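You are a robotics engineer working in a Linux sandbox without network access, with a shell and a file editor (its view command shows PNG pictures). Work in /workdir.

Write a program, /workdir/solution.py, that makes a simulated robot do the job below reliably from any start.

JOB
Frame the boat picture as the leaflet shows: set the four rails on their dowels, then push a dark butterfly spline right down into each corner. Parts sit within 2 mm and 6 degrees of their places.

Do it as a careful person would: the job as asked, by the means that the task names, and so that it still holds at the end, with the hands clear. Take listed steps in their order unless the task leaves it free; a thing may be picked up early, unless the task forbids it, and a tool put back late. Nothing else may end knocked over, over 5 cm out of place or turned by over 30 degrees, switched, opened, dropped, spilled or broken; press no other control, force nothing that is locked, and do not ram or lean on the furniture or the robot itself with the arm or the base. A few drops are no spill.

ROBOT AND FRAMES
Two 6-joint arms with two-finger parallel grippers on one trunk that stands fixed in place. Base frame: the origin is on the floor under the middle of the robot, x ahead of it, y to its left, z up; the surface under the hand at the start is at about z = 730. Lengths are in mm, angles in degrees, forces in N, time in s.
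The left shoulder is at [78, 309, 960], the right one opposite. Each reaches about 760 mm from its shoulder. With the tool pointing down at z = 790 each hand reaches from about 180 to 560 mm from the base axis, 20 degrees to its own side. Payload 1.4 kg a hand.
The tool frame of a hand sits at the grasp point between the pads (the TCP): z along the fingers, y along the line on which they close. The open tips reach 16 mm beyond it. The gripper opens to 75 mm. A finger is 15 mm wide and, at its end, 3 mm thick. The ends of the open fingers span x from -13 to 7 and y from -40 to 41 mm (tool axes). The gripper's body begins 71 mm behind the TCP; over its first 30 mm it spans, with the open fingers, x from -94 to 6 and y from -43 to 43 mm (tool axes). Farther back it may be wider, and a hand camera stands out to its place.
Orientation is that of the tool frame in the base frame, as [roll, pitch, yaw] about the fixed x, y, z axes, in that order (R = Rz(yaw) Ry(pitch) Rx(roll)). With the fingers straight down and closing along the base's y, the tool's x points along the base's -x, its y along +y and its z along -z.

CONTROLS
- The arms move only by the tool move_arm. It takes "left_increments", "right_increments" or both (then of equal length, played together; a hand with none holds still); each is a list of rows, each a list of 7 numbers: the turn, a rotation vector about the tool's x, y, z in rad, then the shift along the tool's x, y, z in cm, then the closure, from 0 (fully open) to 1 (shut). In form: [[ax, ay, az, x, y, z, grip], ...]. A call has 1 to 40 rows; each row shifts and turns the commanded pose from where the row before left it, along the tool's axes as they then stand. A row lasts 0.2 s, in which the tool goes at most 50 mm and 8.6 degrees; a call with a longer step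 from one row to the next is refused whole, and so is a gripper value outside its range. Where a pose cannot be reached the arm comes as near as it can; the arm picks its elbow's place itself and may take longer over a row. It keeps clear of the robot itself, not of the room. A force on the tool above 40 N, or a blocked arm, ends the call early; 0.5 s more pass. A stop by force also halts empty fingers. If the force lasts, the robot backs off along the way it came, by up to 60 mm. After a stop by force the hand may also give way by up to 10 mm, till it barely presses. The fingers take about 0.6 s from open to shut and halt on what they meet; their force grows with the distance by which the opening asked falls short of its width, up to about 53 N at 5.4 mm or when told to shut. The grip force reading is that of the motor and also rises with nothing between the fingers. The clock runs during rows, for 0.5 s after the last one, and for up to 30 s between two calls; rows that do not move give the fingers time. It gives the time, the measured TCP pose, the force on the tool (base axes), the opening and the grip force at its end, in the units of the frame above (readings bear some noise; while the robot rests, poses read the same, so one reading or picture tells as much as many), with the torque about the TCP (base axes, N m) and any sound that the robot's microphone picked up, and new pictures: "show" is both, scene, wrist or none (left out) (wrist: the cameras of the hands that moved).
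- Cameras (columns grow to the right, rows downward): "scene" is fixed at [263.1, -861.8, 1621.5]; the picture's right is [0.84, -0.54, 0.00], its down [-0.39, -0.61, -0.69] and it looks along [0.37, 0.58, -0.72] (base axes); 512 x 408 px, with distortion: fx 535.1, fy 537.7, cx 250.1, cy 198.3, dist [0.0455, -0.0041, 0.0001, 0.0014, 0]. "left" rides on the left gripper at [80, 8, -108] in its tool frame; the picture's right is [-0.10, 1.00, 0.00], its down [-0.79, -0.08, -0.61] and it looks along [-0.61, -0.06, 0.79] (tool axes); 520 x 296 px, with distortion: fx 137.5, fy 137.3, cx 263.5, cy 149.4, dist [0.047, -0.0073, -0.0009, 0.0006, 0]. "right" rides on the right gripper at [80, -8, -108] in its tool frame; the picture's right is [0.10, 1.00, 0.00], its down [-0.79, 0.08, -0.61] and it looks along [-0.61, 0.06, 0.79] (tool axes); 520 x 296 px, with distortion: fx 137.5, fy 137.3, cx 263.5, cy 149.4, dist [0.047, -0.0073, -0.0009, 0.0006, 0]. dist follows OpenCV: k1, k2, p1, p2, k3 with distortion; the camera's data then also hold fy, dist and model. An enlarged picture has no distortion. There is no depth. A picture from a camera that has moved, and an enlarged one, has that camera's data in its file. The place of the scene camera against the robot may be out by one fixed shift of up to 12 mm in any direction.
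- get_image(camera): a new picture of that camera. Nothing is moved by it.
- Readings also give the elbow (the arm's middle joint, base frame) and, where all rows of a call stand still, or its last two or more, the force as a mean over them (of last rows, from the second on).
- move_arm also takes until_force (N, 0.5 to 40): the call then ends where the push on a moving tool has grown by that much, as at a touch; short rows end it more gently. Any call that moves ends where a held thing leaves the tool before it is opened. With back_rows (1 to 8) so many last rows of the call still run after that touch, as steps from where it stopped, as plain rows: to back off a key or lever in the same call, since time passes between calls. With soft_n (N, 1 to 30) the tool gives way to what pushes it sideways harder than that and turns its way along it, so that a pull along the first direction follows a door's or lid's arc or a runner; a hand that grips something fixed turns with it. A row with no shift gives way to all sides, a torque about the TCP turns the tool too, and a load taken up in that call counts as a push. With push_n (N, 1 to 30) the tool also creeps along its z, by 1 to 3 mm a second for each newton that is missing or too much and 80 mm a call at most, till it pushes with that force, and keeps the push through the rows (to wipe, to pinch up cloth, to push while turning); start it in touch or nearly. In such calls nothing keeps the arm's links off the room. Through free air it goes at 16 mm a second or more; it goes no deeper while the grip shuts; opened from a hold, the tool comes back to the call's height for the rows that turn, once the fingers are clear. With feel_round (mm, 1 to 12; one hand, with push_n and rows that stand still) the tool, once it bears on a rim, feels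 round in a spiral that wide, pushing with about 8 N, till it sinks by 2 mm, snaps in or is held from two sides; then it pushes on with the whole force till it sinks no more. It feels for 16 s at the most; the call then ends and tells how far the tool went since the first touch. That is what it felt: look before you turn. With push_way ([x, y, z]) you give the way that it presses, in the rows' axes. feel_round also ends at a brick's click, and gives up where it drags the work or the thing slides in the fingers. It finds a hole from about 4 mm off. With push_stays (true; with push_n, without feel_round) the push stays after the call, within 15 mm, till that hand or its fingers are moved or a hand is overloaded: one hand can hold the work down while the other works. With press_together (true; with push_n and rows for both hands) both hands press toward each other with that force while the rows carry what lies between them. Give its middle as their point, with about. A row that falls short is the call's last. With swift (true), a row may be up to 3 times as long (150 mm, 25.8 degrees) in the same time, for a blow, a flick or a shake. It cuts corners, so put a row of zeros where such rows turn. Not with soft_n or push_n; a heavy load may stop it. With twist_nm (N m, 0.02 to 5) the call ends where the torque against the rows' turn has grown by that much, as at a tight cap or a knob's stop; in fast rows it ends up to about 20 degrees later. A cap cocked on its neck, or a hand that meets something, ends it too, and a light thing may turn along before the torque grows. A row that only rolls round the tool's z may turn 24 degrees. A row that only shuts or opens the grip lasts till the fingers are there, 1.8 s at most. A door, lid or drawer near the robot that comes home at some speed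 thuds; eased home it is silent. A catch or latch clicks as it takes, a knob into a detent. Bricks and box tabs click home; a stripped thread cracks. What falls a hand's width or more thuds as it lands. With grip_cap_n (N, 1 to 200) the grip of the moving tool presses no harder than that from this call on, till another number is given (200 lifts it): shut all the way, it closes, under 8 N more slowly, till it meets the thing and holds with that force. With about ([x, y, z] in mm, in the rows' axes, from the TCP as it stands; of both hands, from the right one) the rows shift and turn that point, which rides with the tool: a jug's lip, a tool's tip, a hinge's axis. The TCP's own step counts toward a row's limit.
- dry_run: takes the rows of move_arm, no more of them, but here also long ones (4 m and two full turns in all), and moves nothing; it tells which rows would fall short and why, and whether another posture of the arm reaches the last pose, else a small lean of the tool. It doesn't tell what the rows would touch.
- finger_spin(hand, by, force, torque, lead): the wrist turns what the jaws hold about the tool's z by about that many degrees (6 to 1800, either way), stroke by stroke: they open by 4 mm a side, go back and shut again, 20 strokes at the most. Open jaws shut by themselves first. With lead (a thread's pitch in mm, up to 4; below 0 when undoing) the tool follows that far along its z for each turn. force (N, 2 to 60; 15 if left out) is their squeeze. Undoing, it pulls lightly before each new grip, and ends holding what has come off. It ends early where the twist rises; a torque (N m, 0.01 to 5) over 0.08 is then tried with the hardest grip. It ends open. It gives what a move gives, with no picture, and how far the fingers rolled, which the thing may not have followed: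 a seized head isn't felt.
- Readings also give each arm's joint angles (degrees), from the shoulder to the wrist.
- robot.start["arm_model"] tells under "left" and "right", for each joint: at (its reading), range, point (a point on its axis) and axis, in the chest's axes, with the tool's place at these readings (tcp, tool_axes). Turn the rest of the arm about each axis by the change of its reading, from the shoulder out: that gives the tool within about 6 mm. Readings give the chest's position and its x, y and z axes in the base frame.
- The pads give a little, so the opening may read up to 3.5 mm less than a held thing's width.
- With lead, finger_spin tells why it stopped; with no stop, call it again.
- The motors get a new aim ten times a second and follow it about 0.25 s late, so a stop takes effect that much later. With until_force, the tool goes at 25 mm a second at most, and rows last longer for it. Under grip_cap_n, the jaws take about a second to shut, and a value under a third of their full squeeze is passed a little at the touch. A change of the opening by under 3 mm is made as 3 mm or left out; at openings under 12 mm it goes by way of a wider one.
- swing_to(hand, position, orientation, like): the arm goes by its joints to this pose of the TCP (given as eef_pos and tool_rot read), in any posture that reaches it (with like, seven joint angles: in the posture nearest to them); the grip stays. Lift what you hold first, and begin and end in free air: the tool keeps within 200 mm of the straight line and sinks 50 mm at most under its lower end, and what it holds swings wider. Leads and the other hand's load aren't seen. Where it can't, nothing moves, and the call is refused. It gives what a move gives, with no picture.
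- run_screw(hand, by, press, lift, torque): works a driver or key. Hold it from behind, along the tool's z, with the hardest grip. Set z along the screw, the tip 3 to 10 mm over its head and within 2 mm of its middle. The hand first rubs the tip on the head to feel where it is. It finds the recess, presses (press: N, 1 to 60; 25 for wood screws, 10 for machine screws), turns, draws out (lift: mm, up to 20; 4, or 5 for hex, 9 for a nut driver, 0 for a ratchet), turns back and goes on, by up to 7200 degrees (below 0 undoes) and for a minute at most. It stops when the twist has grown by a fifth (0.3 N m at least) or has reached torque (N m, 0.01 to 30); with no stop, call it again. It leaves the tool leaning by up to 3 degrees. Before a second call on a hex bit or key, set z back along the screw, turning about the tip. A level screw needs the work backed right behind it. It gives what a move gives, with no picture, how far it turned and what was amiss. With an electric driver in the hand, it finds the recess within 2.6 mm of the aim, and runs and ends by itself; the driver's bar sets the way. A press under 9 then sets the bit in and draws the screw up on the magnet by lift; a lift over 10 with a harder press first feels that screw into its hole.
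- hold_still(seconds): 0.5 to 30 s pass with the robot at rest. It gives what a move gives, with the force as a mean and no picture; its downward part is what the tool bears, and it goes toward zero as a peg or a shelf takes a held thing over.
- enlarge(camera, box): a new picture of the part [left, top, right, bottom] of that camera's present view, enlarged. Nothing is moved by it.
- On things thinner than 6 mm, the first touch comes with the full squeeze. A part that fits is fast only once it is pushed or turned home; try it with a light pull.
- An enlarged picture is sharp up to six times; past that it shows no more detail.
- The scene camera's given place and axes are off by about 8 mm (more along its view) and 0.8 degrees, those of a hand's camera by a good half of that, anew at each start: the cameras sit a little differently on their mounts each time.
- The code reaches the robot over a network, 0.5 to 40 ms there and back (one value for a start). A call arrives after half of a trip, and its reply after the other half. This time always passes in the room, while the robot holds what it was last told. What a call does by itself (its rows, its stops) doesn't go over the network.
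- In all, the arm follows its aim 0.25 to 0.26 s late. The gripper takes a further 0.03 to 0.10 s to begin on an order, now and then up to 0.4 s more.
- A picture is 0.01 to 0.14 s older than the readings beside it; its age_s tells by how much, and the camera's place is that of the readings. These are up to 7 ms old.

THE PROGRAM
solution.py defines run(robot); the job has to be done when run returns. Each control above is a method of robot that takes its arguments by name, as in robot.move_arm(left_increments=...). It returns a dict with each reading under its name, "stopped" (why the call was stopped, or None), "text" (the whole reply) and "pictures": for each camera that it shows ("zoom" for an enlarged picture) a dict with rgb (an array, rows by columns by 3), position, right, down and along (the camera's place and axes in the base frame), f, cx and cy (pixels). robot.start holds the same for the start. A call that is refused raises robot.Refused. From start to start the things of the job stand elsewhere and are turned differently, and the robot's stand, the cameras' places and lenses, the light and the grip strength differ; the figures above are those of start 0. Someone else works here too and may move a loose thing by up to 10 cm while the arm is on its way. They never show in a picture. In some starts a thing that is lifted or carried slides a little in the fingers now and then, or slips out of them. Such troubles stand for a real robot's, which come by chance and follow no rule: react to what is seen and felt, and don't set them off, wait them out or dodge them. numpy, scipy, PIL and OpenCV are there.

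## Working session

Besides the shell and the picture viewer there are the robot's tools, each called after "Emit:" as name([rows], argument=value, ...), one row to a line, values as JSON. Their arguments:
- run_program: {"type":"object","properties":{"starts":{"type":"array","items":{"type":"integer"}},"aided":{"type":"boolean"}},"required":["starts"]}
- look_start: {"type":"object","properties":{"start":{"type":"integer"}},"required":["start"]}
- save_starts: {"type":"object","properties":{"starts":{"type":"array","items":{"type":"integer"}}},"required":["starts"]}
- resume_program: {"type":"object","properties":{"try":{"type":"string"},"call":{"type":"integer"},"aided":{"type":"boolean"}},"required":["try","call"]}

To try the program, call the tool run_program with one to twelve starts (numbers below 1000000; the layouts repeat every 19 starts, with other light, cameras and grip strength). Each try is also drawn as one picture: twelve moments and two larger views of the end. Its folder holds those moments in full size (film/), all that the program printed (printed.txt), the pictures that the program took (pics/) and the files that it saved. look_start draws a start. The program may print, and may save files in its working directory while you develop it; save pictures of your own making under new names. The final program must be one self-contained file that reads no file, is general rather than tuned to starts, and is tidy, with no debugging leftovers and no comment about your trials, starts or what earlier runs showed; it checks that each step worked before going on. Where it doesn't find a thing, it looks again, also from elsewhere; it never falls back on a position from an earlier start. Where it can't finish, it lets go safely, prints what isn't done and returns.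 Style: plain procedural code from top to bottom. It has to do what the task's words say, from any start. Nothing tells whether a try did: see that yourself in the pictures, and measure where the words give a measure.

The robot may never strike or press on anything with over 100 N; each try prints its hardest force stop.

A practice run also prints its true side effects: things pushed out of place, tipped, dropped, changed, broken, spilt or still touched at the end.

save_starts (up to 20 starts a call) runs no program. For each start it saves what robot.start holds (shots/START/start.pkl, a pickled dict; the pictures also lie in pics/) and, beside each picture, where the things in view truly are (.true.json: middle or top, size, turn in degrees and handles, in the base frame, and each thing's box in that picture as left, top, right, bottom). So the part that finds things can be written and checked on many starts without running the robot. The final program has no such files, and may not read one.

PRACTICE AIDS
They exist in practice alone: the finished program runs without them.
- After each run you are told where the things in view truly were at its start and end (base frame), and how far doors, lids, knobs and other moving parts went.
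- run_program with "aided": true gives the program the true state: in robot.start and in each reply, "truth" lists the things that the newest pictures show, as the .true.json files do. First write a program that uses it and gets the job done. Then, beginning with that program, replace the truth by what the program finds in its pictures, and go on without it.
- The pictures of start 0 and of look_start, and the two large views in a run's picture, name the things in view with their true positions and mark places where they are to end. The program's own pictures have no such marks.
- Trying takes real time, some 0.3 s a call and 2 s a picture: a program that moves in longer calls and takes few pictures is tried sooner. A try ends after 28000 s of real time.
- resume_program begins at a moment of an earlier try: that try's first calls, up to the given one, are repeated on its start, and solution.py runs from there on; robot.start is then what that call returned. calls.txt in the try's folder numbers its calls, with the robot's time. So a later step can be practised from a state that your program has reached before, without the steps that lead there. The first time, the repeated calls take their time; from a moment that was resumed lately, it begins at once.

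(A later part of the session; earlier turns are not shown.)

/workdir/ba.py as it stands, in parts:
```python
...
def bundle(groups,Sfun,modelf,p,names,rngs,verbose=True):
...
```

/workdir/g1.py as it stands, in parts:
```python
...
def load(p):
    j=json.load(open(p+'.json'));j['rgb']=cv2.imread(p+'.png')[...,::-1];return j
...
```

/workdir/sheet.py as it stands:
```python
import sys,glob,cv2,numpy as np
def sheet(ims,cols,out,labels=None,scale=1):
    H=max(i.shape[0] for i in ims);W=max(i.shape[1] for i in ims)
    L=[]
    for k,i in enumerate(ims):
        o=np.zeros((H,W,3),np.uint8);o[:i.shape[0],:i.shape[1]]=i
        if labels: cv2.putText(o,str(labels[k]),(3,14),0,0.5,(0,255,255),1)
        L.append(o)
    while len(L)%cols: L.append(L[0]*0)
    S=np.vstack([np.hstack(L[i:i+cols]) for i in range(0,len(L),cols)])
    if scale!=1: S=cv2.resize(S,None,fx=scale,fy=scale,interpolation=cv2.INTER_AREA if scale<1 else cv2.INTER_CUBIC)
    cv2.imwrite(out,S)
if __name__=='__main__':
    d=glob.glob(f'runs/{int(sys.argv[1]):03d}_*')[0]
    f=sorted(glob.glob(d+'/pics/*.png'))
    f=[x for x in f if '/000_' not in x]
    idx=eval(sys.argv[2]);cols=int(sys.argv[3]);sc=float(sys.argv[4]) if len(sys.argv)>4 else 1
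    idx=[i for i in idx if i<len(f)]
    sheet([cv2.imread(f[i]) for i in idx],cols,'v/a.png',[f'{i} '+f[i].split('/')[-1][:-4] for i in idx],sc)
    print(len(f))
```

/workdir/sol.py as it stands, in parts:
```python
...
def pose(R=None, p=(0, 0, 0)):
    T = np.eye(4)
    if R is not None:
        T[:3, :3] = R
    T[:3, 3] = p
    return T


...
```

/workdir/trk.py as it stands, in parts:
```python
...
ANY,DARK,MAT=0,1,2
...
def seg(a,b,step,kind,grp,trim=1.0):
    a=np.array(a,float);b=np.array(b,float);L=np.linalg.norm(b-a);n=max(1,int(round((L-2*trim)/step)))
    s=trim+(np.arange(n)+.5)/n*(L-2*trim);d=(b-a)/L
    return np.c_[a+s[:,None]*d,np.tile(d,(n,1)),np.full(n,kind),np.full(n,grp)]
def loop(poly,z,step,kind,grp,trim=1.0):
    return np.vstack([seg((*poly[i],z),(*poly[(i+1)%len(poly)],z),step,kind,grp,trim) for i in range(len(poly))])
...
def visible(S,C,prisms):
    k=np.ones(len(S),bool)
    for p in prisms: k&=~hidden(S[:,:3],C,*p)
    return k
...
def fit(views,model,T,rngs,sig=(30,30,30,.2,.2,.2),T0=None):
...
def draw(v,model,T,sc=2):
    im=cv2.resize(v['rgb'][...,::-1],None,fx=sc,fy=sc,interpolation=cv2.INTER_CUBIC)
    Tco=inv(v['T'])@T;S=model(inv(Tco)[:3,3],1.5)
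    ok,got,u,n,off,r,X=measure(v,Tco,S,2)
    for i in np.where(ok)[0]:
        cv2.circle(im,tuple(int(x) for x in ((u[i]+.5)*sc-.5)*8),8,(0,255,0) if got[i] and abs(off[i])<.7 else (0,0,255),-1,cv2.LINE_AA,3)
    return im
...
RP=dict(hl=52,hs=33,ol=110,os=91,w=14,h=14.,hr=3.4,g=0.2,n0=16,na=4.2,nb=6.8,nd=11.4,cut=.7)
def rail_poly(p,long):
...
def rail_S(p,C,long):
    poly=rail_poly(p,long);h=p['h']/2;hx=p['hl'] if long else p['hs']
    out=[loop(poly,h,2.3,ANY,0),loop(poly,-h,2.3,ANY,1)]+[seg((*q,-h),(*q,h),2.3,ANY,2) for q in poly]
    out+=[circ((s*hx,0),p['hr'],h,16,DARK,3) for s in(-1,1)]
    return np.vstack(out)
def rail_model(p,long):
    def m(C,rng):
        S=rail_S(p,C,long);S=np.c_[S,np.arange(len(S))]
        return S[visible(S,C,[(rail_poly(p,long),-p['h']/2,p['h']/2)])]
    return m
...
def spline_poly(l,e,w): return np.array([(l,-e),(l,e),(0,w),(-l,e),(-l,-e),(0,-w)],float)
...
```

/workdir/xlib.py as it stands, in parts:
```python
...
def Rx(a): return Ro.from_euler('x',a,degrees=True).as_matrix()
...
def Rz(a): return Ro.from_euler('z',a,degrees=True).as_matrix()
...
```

View /workdir/v/a.png

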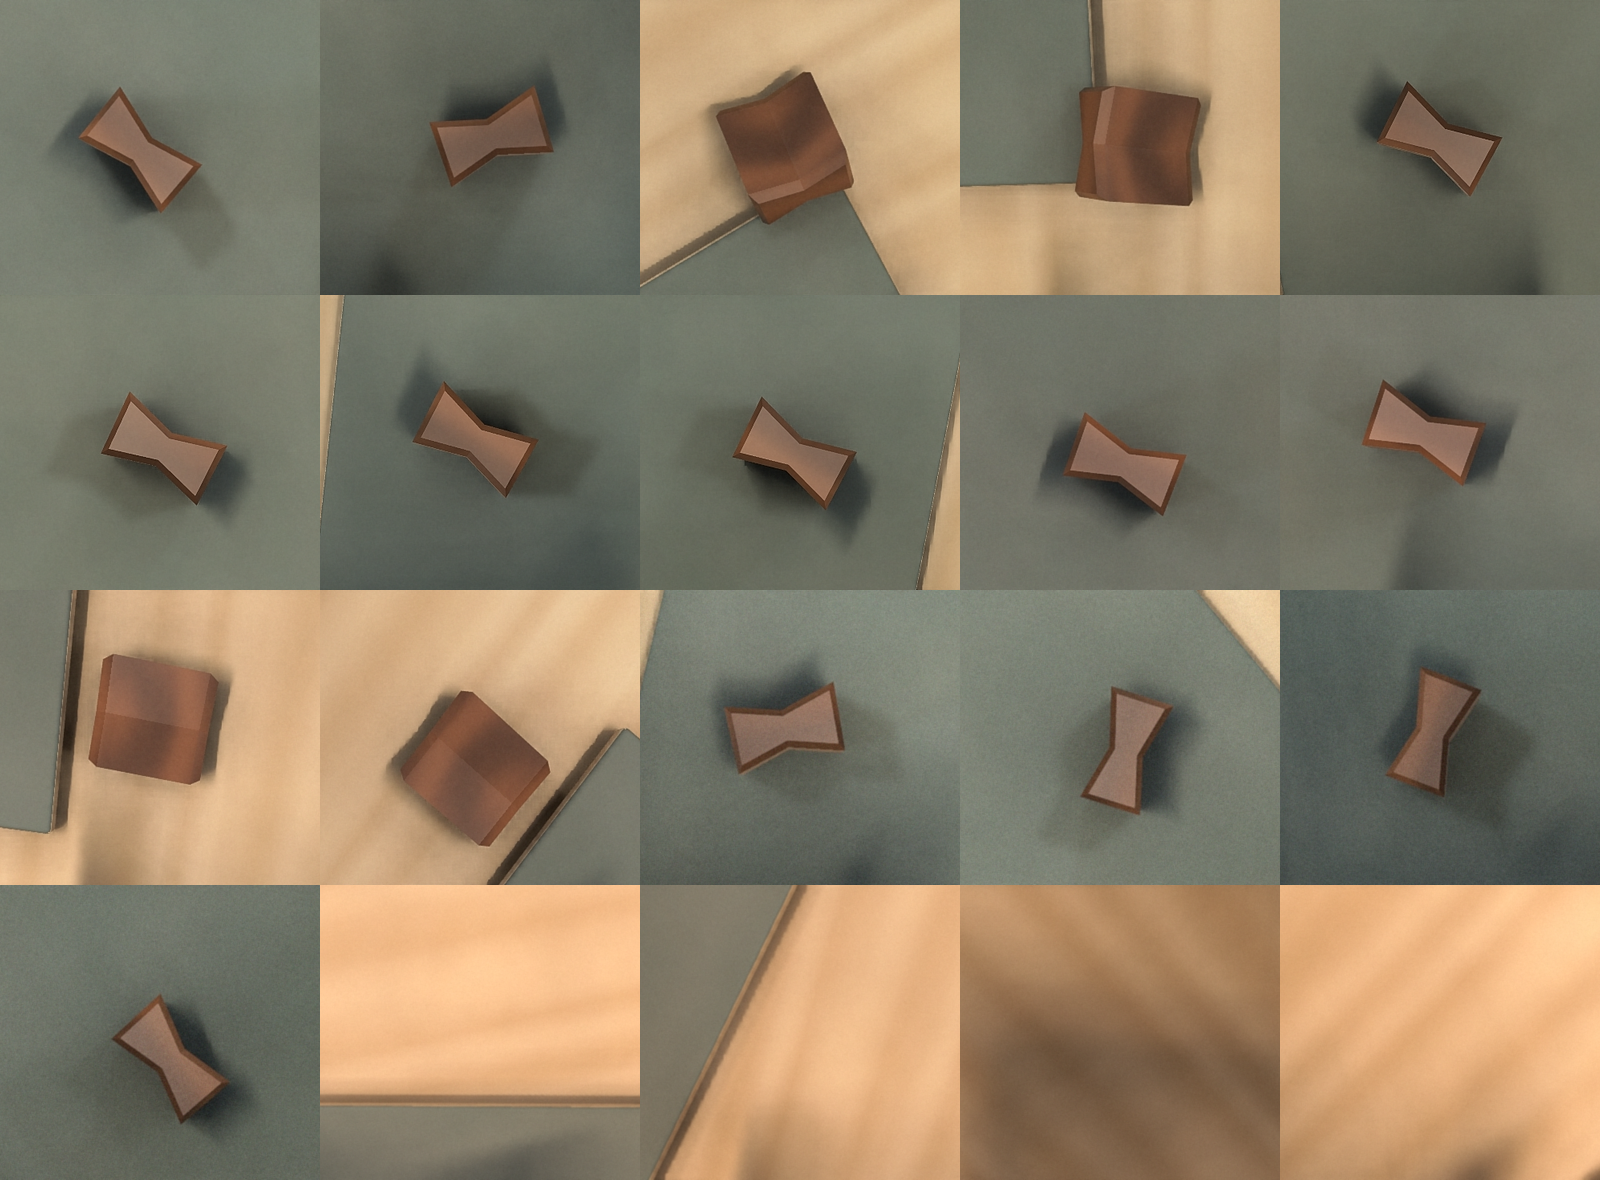

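View /workdir/v/b.png

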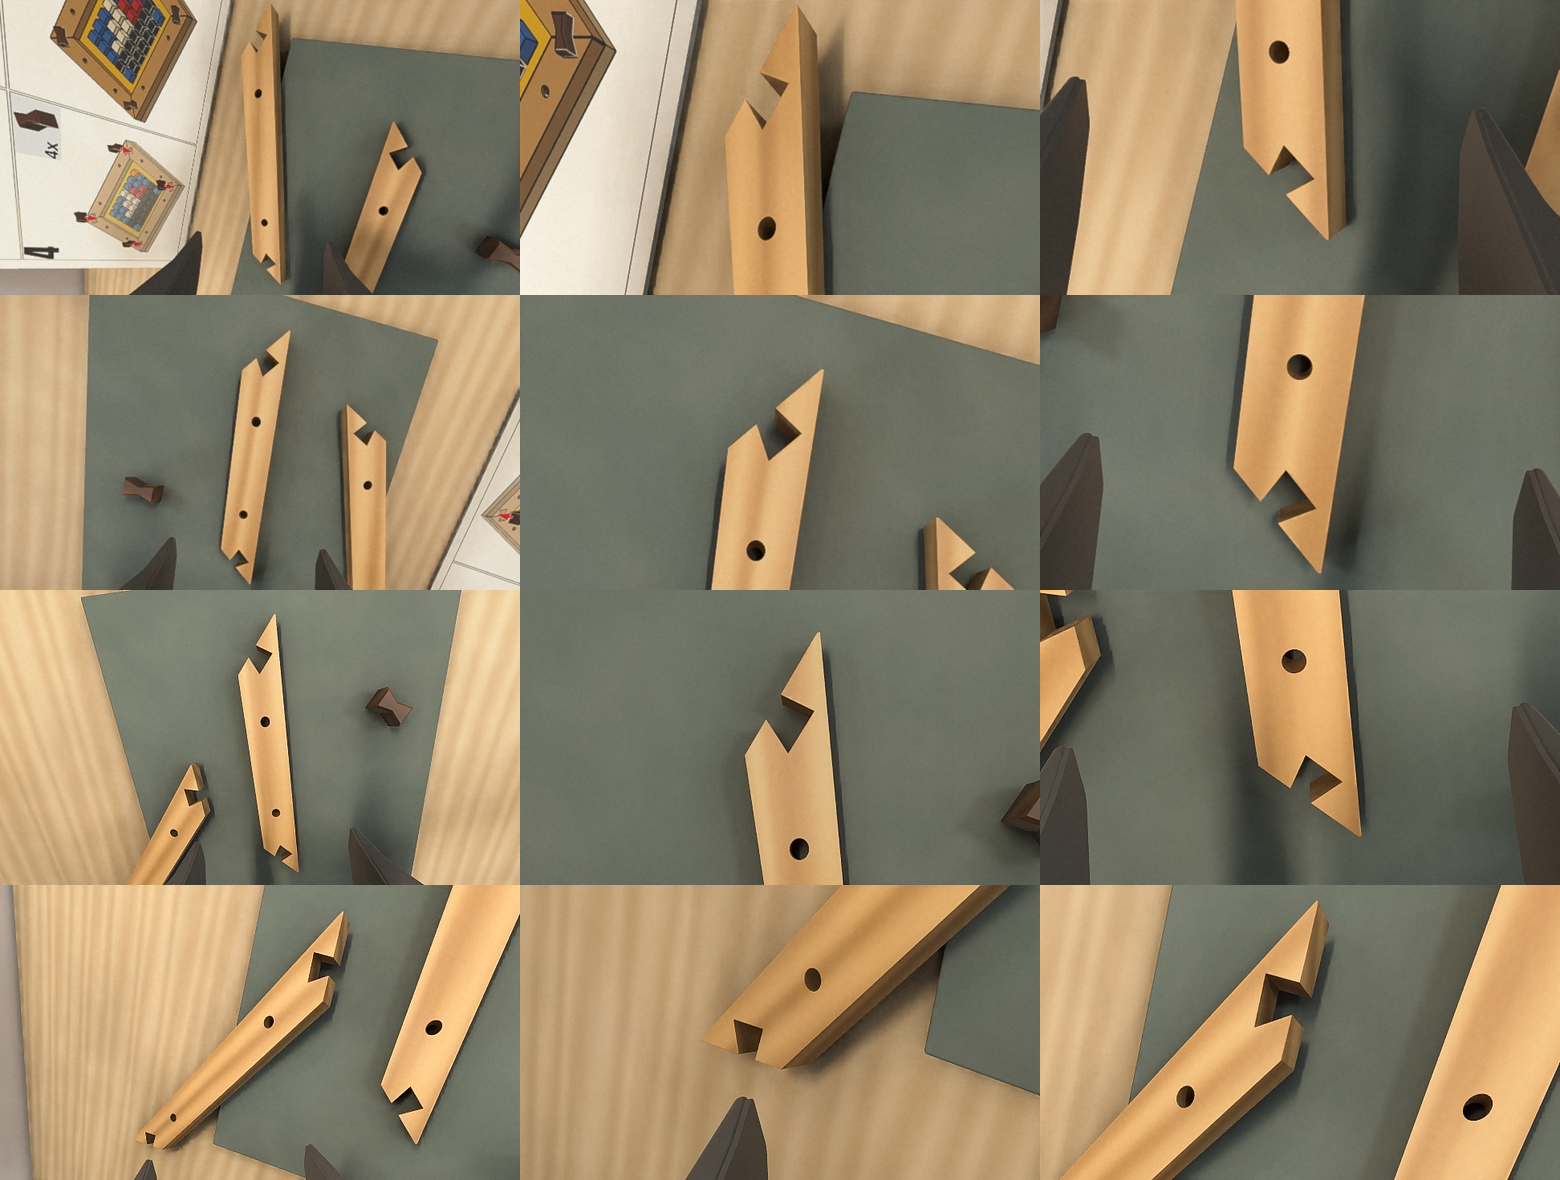

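```bash
cd /workdir && cat > g10.py <<'E'
from ba import *
import trk
from sheet import sheet
def old(v): return dict(img=v.light,rgb=v.rgb,f=v.f,c=v.centre,T=v.T,mask=v.covered)
R={True:[],False:[]};SPL=[]
for s in (26,29):
    for t,p,vs in pickle.load(open(f'runs/009_start{s}/views.pkl','rb'))[5]:
        for g in vs:
            g=[old(v) for v in g]
            if 'rail' in t['name']:
                long='long' in t['name'];best=None
                for fl in (0,180):
                    T,info=fit(g[:1],rail_model(RP,long),pose(Rz(t['yaw']+fl),p),[14,10,8,6,4,3,2],sig=(10,10,10,.05,.05,.1))
                    if best is None or info['score']>best[1]['score']: best=T,info
                T,info=fit(g,rail_model(RP,long),best[0],[5,4,3,2])
                print(t['name'],round(info['score'],2),T[:3,3]-p)
                if info['score']>.55: R[long].append([g,T])
for long in (True,False):
    p=dict(RP)
    N=['ol' if long else 'os','w','h','hr','g','n0','na','nb','nd']
    bundle(R[long],lambda p,C:rail_S(p,C,long),lambda p:rail_model(p,long),p,N,[4,3,3,2,2,2,1.5,1.5],False)
    bundle(R[long],lambda p,C:rail_S(p,C,long),lambda p:rail_model(p,long),p,N,[1.5])
    print(rail_poly(p,long)[:6])
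sheet([draw(v,rail_model(p,False),G[1],1.5) for G in R[False][:2] for v in G[0][1:]],2,'v/a.png')
E
python3 g10.py
```

```text
short rail 0.87 [ 4.98 -1.23 -0.26]
short rail 0.83 [ 4.85 -3.6  -0.35]
long rail 0.95 [ 4.7   2.14 -0.19]
long rail 0.96 [ 5.14 -3.05 -0.74]
short rail 0.95 [1.52 5.11 3.91]
short rail 0.95 [-0.8  -0.98  1.75]
long rail 0.29 [  8.29  -4.09 -15.38]
long rail 0.84 [1.91 1.42 2.16]
long rail 0.96 [-1.63 -1.91 -0.52]
long rail 0.95 [-1.63 -6.37 -1.17]
short rail 0.96 [-1.7  -4.68  1.04]
short rail 0.96 [-2.18 -0.79  1.45]
short rail 0.96 [ 0.25  0.83 -1.35]
short rail 0.95 [ 1.78 -0.22 -0.06]
long rail 0.95 [ 1.94  0.41 -2.11]
long rail 0.42 [-3.15 -0.43  3.57]
1.5 0.098 {'ol': 109.81, 'w': 13.97, 'h': 13.6, 'hr': 3.41, 'g': 0.2, 'n0': 15.65, 'na': 3.99, 'nb': 7.01, 'nd': 11.32}
[[ 81.56 -13.97]
 [ 89.92  -5.61]
 [ 79.92   0.12]
 [ 89.83  10.03]
 [ 95.56   0.03]
 [109.5   13.97]]
1.5 0.118 {'os': 90.82, 'w': 13.97, 'h': 13.98, 'hr': 3.37, 'g': 0.2, 'n0': 15.63, 'na': 3.98, 'nb': 6.94, 'nd': 11.29}
[[ 62.56 -13.97]
 [ 70.91  -5.62]
 [ 60.98   0.13]
 [ 70.8    9.94]
 [ 76.55   0.01]
 [ 90.51  13.97]]
```

```bash
cd /workdir && cat > g11.py <<'E'
from ba import *
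import trk
from sheet import sheet
def old(v): return dict(img=v.light,rgb=v.rgb,f=v.f,c=v.centre,T=v.T,mask=v.covered)
SP=dict(l=11,e=6.5,w=3.5,h=12,cz=2.5,tl=10,te=5.2,tw=2.5)
def S_(p,C):
    b=spline_poly(p['l'],p['e'],p['w']);h=p['h'];t=spline_poly(p['tl'],p['te'],p['tw']);out=[]
    for s in(1,-1):
        out+=[loop(t,s*h,1.1,ANY,0,.7),loop(b,s*(h-p['cz']),1.1,ANY,2,.7)]
        for q,a in zip(b,t): out+=[seg((*q,s*(h-p['cz'])),(*a,s*h),5,ANY,4,.3)]
    for q in b: out+=[seg((*q,-h+p['cz']),(*q,h-p['cz']),1.1,ANY,3,.3)]
    return np.vstack(out)
def M_(p):
    def m(C,rng):
        S=S_(p,C);S=np.c_[S,np.arange(len(S))];h=p['h']
        return S[visible(S,C,[(spline_poly(p['l']-.05,p['e']-.05,p['w']-.05),-h+p['cz'],h-p['cz']),(spline_poly(p['tl'],p['te'],p['tw']),-h,h)])]
    return m
G=[];rng=np.random.default_rng(0)
for s in (26,29):
    for t,p,vs in pickle.load(open(f'runs/009_start{s}/views.pkl','rb'))[5]:
        if 'spline' not in t['name']: continue
        for g in vs:
            g=[old(v) for v in g];best=None
            for k in range(25):
                R=Rz(t['yaw'])@Rx(t['tilt']*rng.choice([-1,1]))
                T,info=fit(g,M_(SP),pose(R,p+np.r_[rng.normal(0,3,2),0]),[14,10,8,6,4,3,2],sig=(10,10,3,.1,.1,.1))
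                if best is None or info['score']>best[1]['score']: best=T,info
            T,info=best
            print(t['tilt'],round(info['score'],2),T[:3,3]-p)
            if info['score']>.5: G.append([g,T])
N=['e','w','h','cz','tl','te','tw']
bundle(G,S_,M_,SP,N,[4,3,3,2,2,2,1.5,1.5],False)
bundle(G,S_,M_,SP,N,[1.5])
sheet([draw(g[0][0],M_(SP),g[1],2)[100:500,320:720] for g in G[:12]],4,'v/a.png')
E
time python3 g11.py
```

```text
0 0.87 [ 3.19 -2.7  -0.98]
0 0.82 [ 2.86 -1.4   1.21]
90 0.84 [ 1.62 -3.34  1.21]
90 0.6 [ 0.35 -4.47  4.28]
0 0.84 [-2.88  1.45 -1.63]
0 0.91 [0.56 2.76 0.28]
0 0.9 [-2.09  0.02 -0.73]
0 0.84 [0.33 4.37 1.64]
0 0.85 [-4.54 -2.36 -1.59]
0 0.85 [-2.16 -2.43  0.35]
59 0.66 [-1.93 -2.44  0.79]
59 0.6 [-1.55 -0.13  0.84]
0 0.84 [ 0.19  1.91 -0.62]
0 0.88 [ 0.03  0.66 -0.81]
0 0.86 [-0.3   1.29 -0.14]
0 0.87 [1.03 1.67 0.42]
1.5 0.107 {'e': 6.51, 'w': 3.51, 'h': 11.99, 'cz': 2.01, 'tl': 9.8, 'te': 4.94, 'tw': 2.27}
real	0m13.501s
user	0m13.594s
sys	0m0.112s
```

View /workdir/v/a.png

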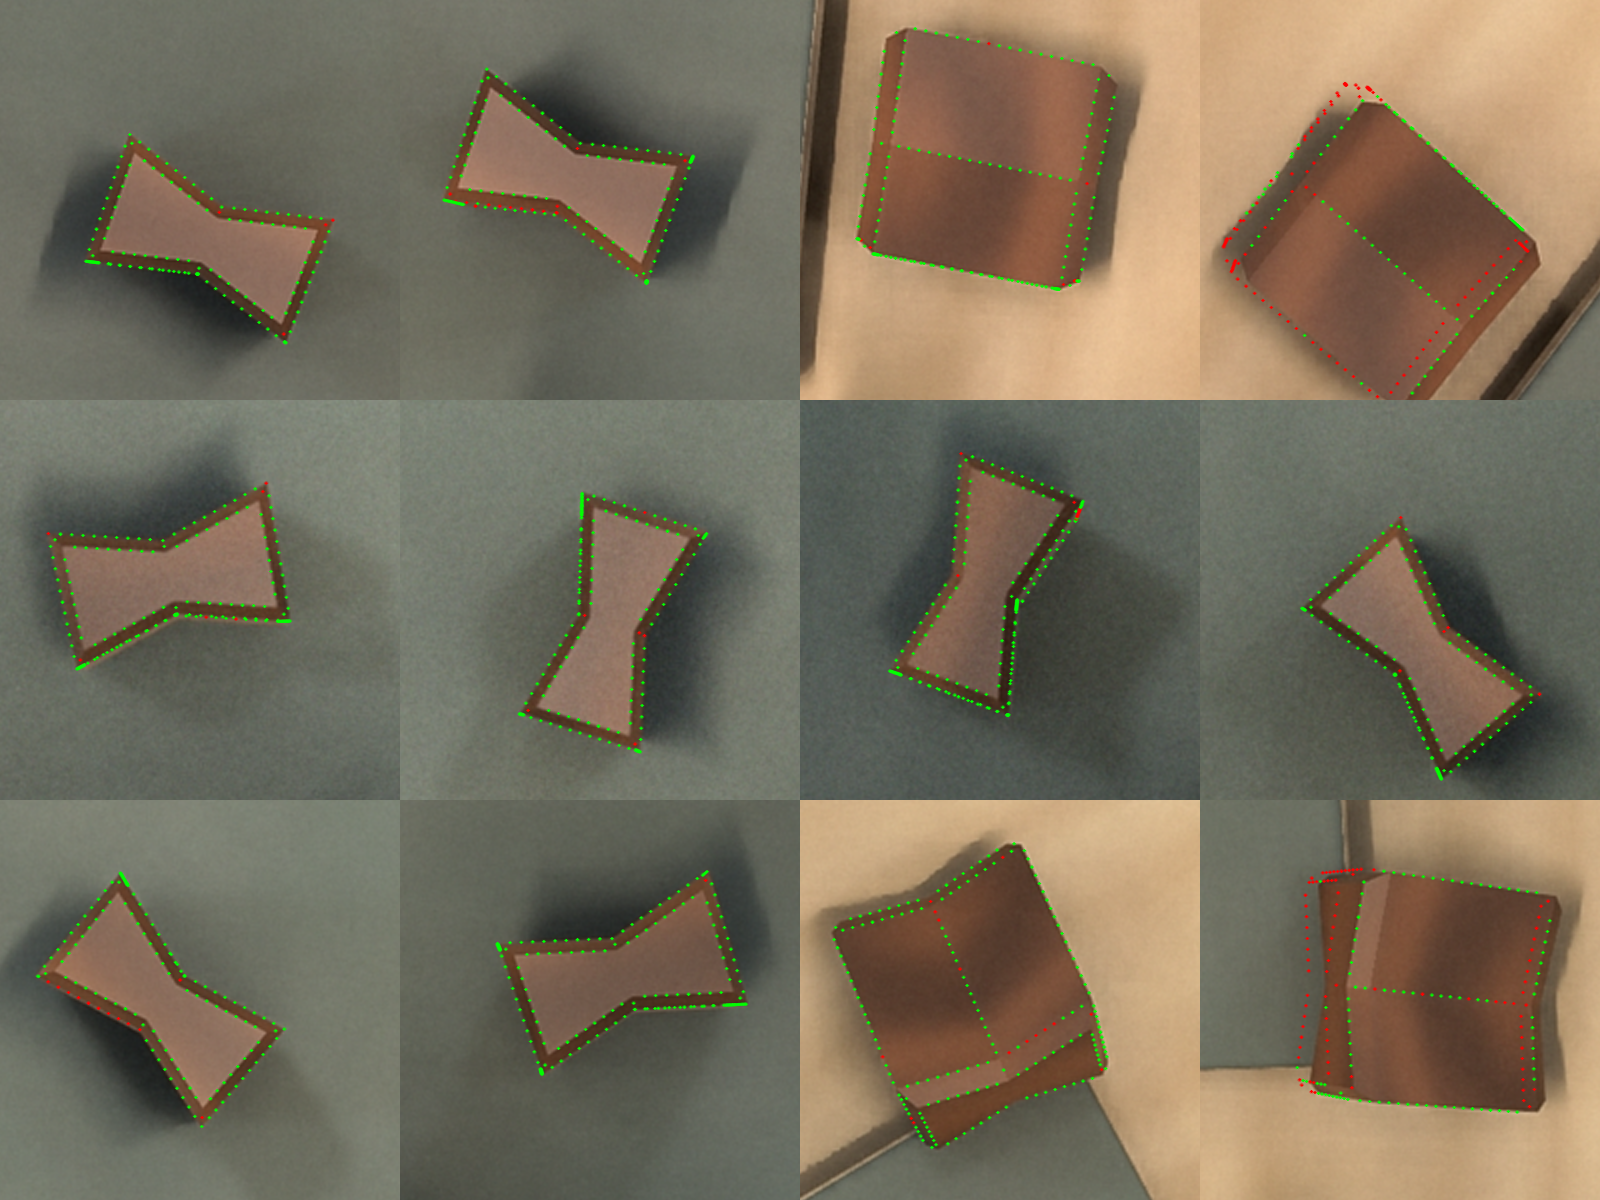

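```bash
cd /workdir && cat > t7.py <<'E'
import pickle,sys,cv2,numpy as np
from sheet import sheet
ims=[]
for d,idx in (('009_start26',(4,8,11)),('009_start29',(4,7,10)),('009_start30',(4,7,8)),('008_start1',(4,7,8))):
    V=pickle.load(open(f'runs/{d}/views.pkl','rb'))[0]
    wood={}
    for h in('left','right'):
        px=np.vstack([v.rgb[v.covered==0] for v in V if v.hand==h]).astype(np.float32)+4
        px=px[(px[:,0]>130)&(px[:,0]<245)&(px[:,0]>px[:,2]*1.15)]
        wood[h]=np.median(np.log(px[:,:2]/px[:,1:]),0)
    print(d,wood)
    for i in idx:
        v=V[i];c=cv2.GaussianBlur(v.rgb.astype(np.float32),(0,0),.8)+4
        a=np.log(c[...,0]/c[...,1])-wood[v.hand][0];b=np.log(c[...,1]/c[...,2])-wood[v.hand][1]
        f=a-.6*b
        im=cv2.applyColorMap(np.clip(128+f*500,0,255).astype(np.uint8),cv2.COLORMAP_TURBO)
        ims.append(im)
sheet(ims,3,'v/a.png')
E
python3 t7.py
```

```text
009_start26 {'left': array([0.15415064, 0.25722283], dtype=float32), 'right': array([0.1844979, 0.2530906], dtype=float32)}
009_start29 {'left': array([0.16444944, 0.27871335], dtype=float32), 'right': array([0.16571146, 0.26912868], dtype=float32)}
009_start30 {'left': array([0.18048836, 0.26888958], dtype=float32), 'right': array([0.24583499, 0.30421135], dtype=float32)}
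008_start1 {'left': array([0.15836827, 0.25205487], dtype=float32), 'right': array([0.16325758, 0.2513144 ], dtype=float32)}
```

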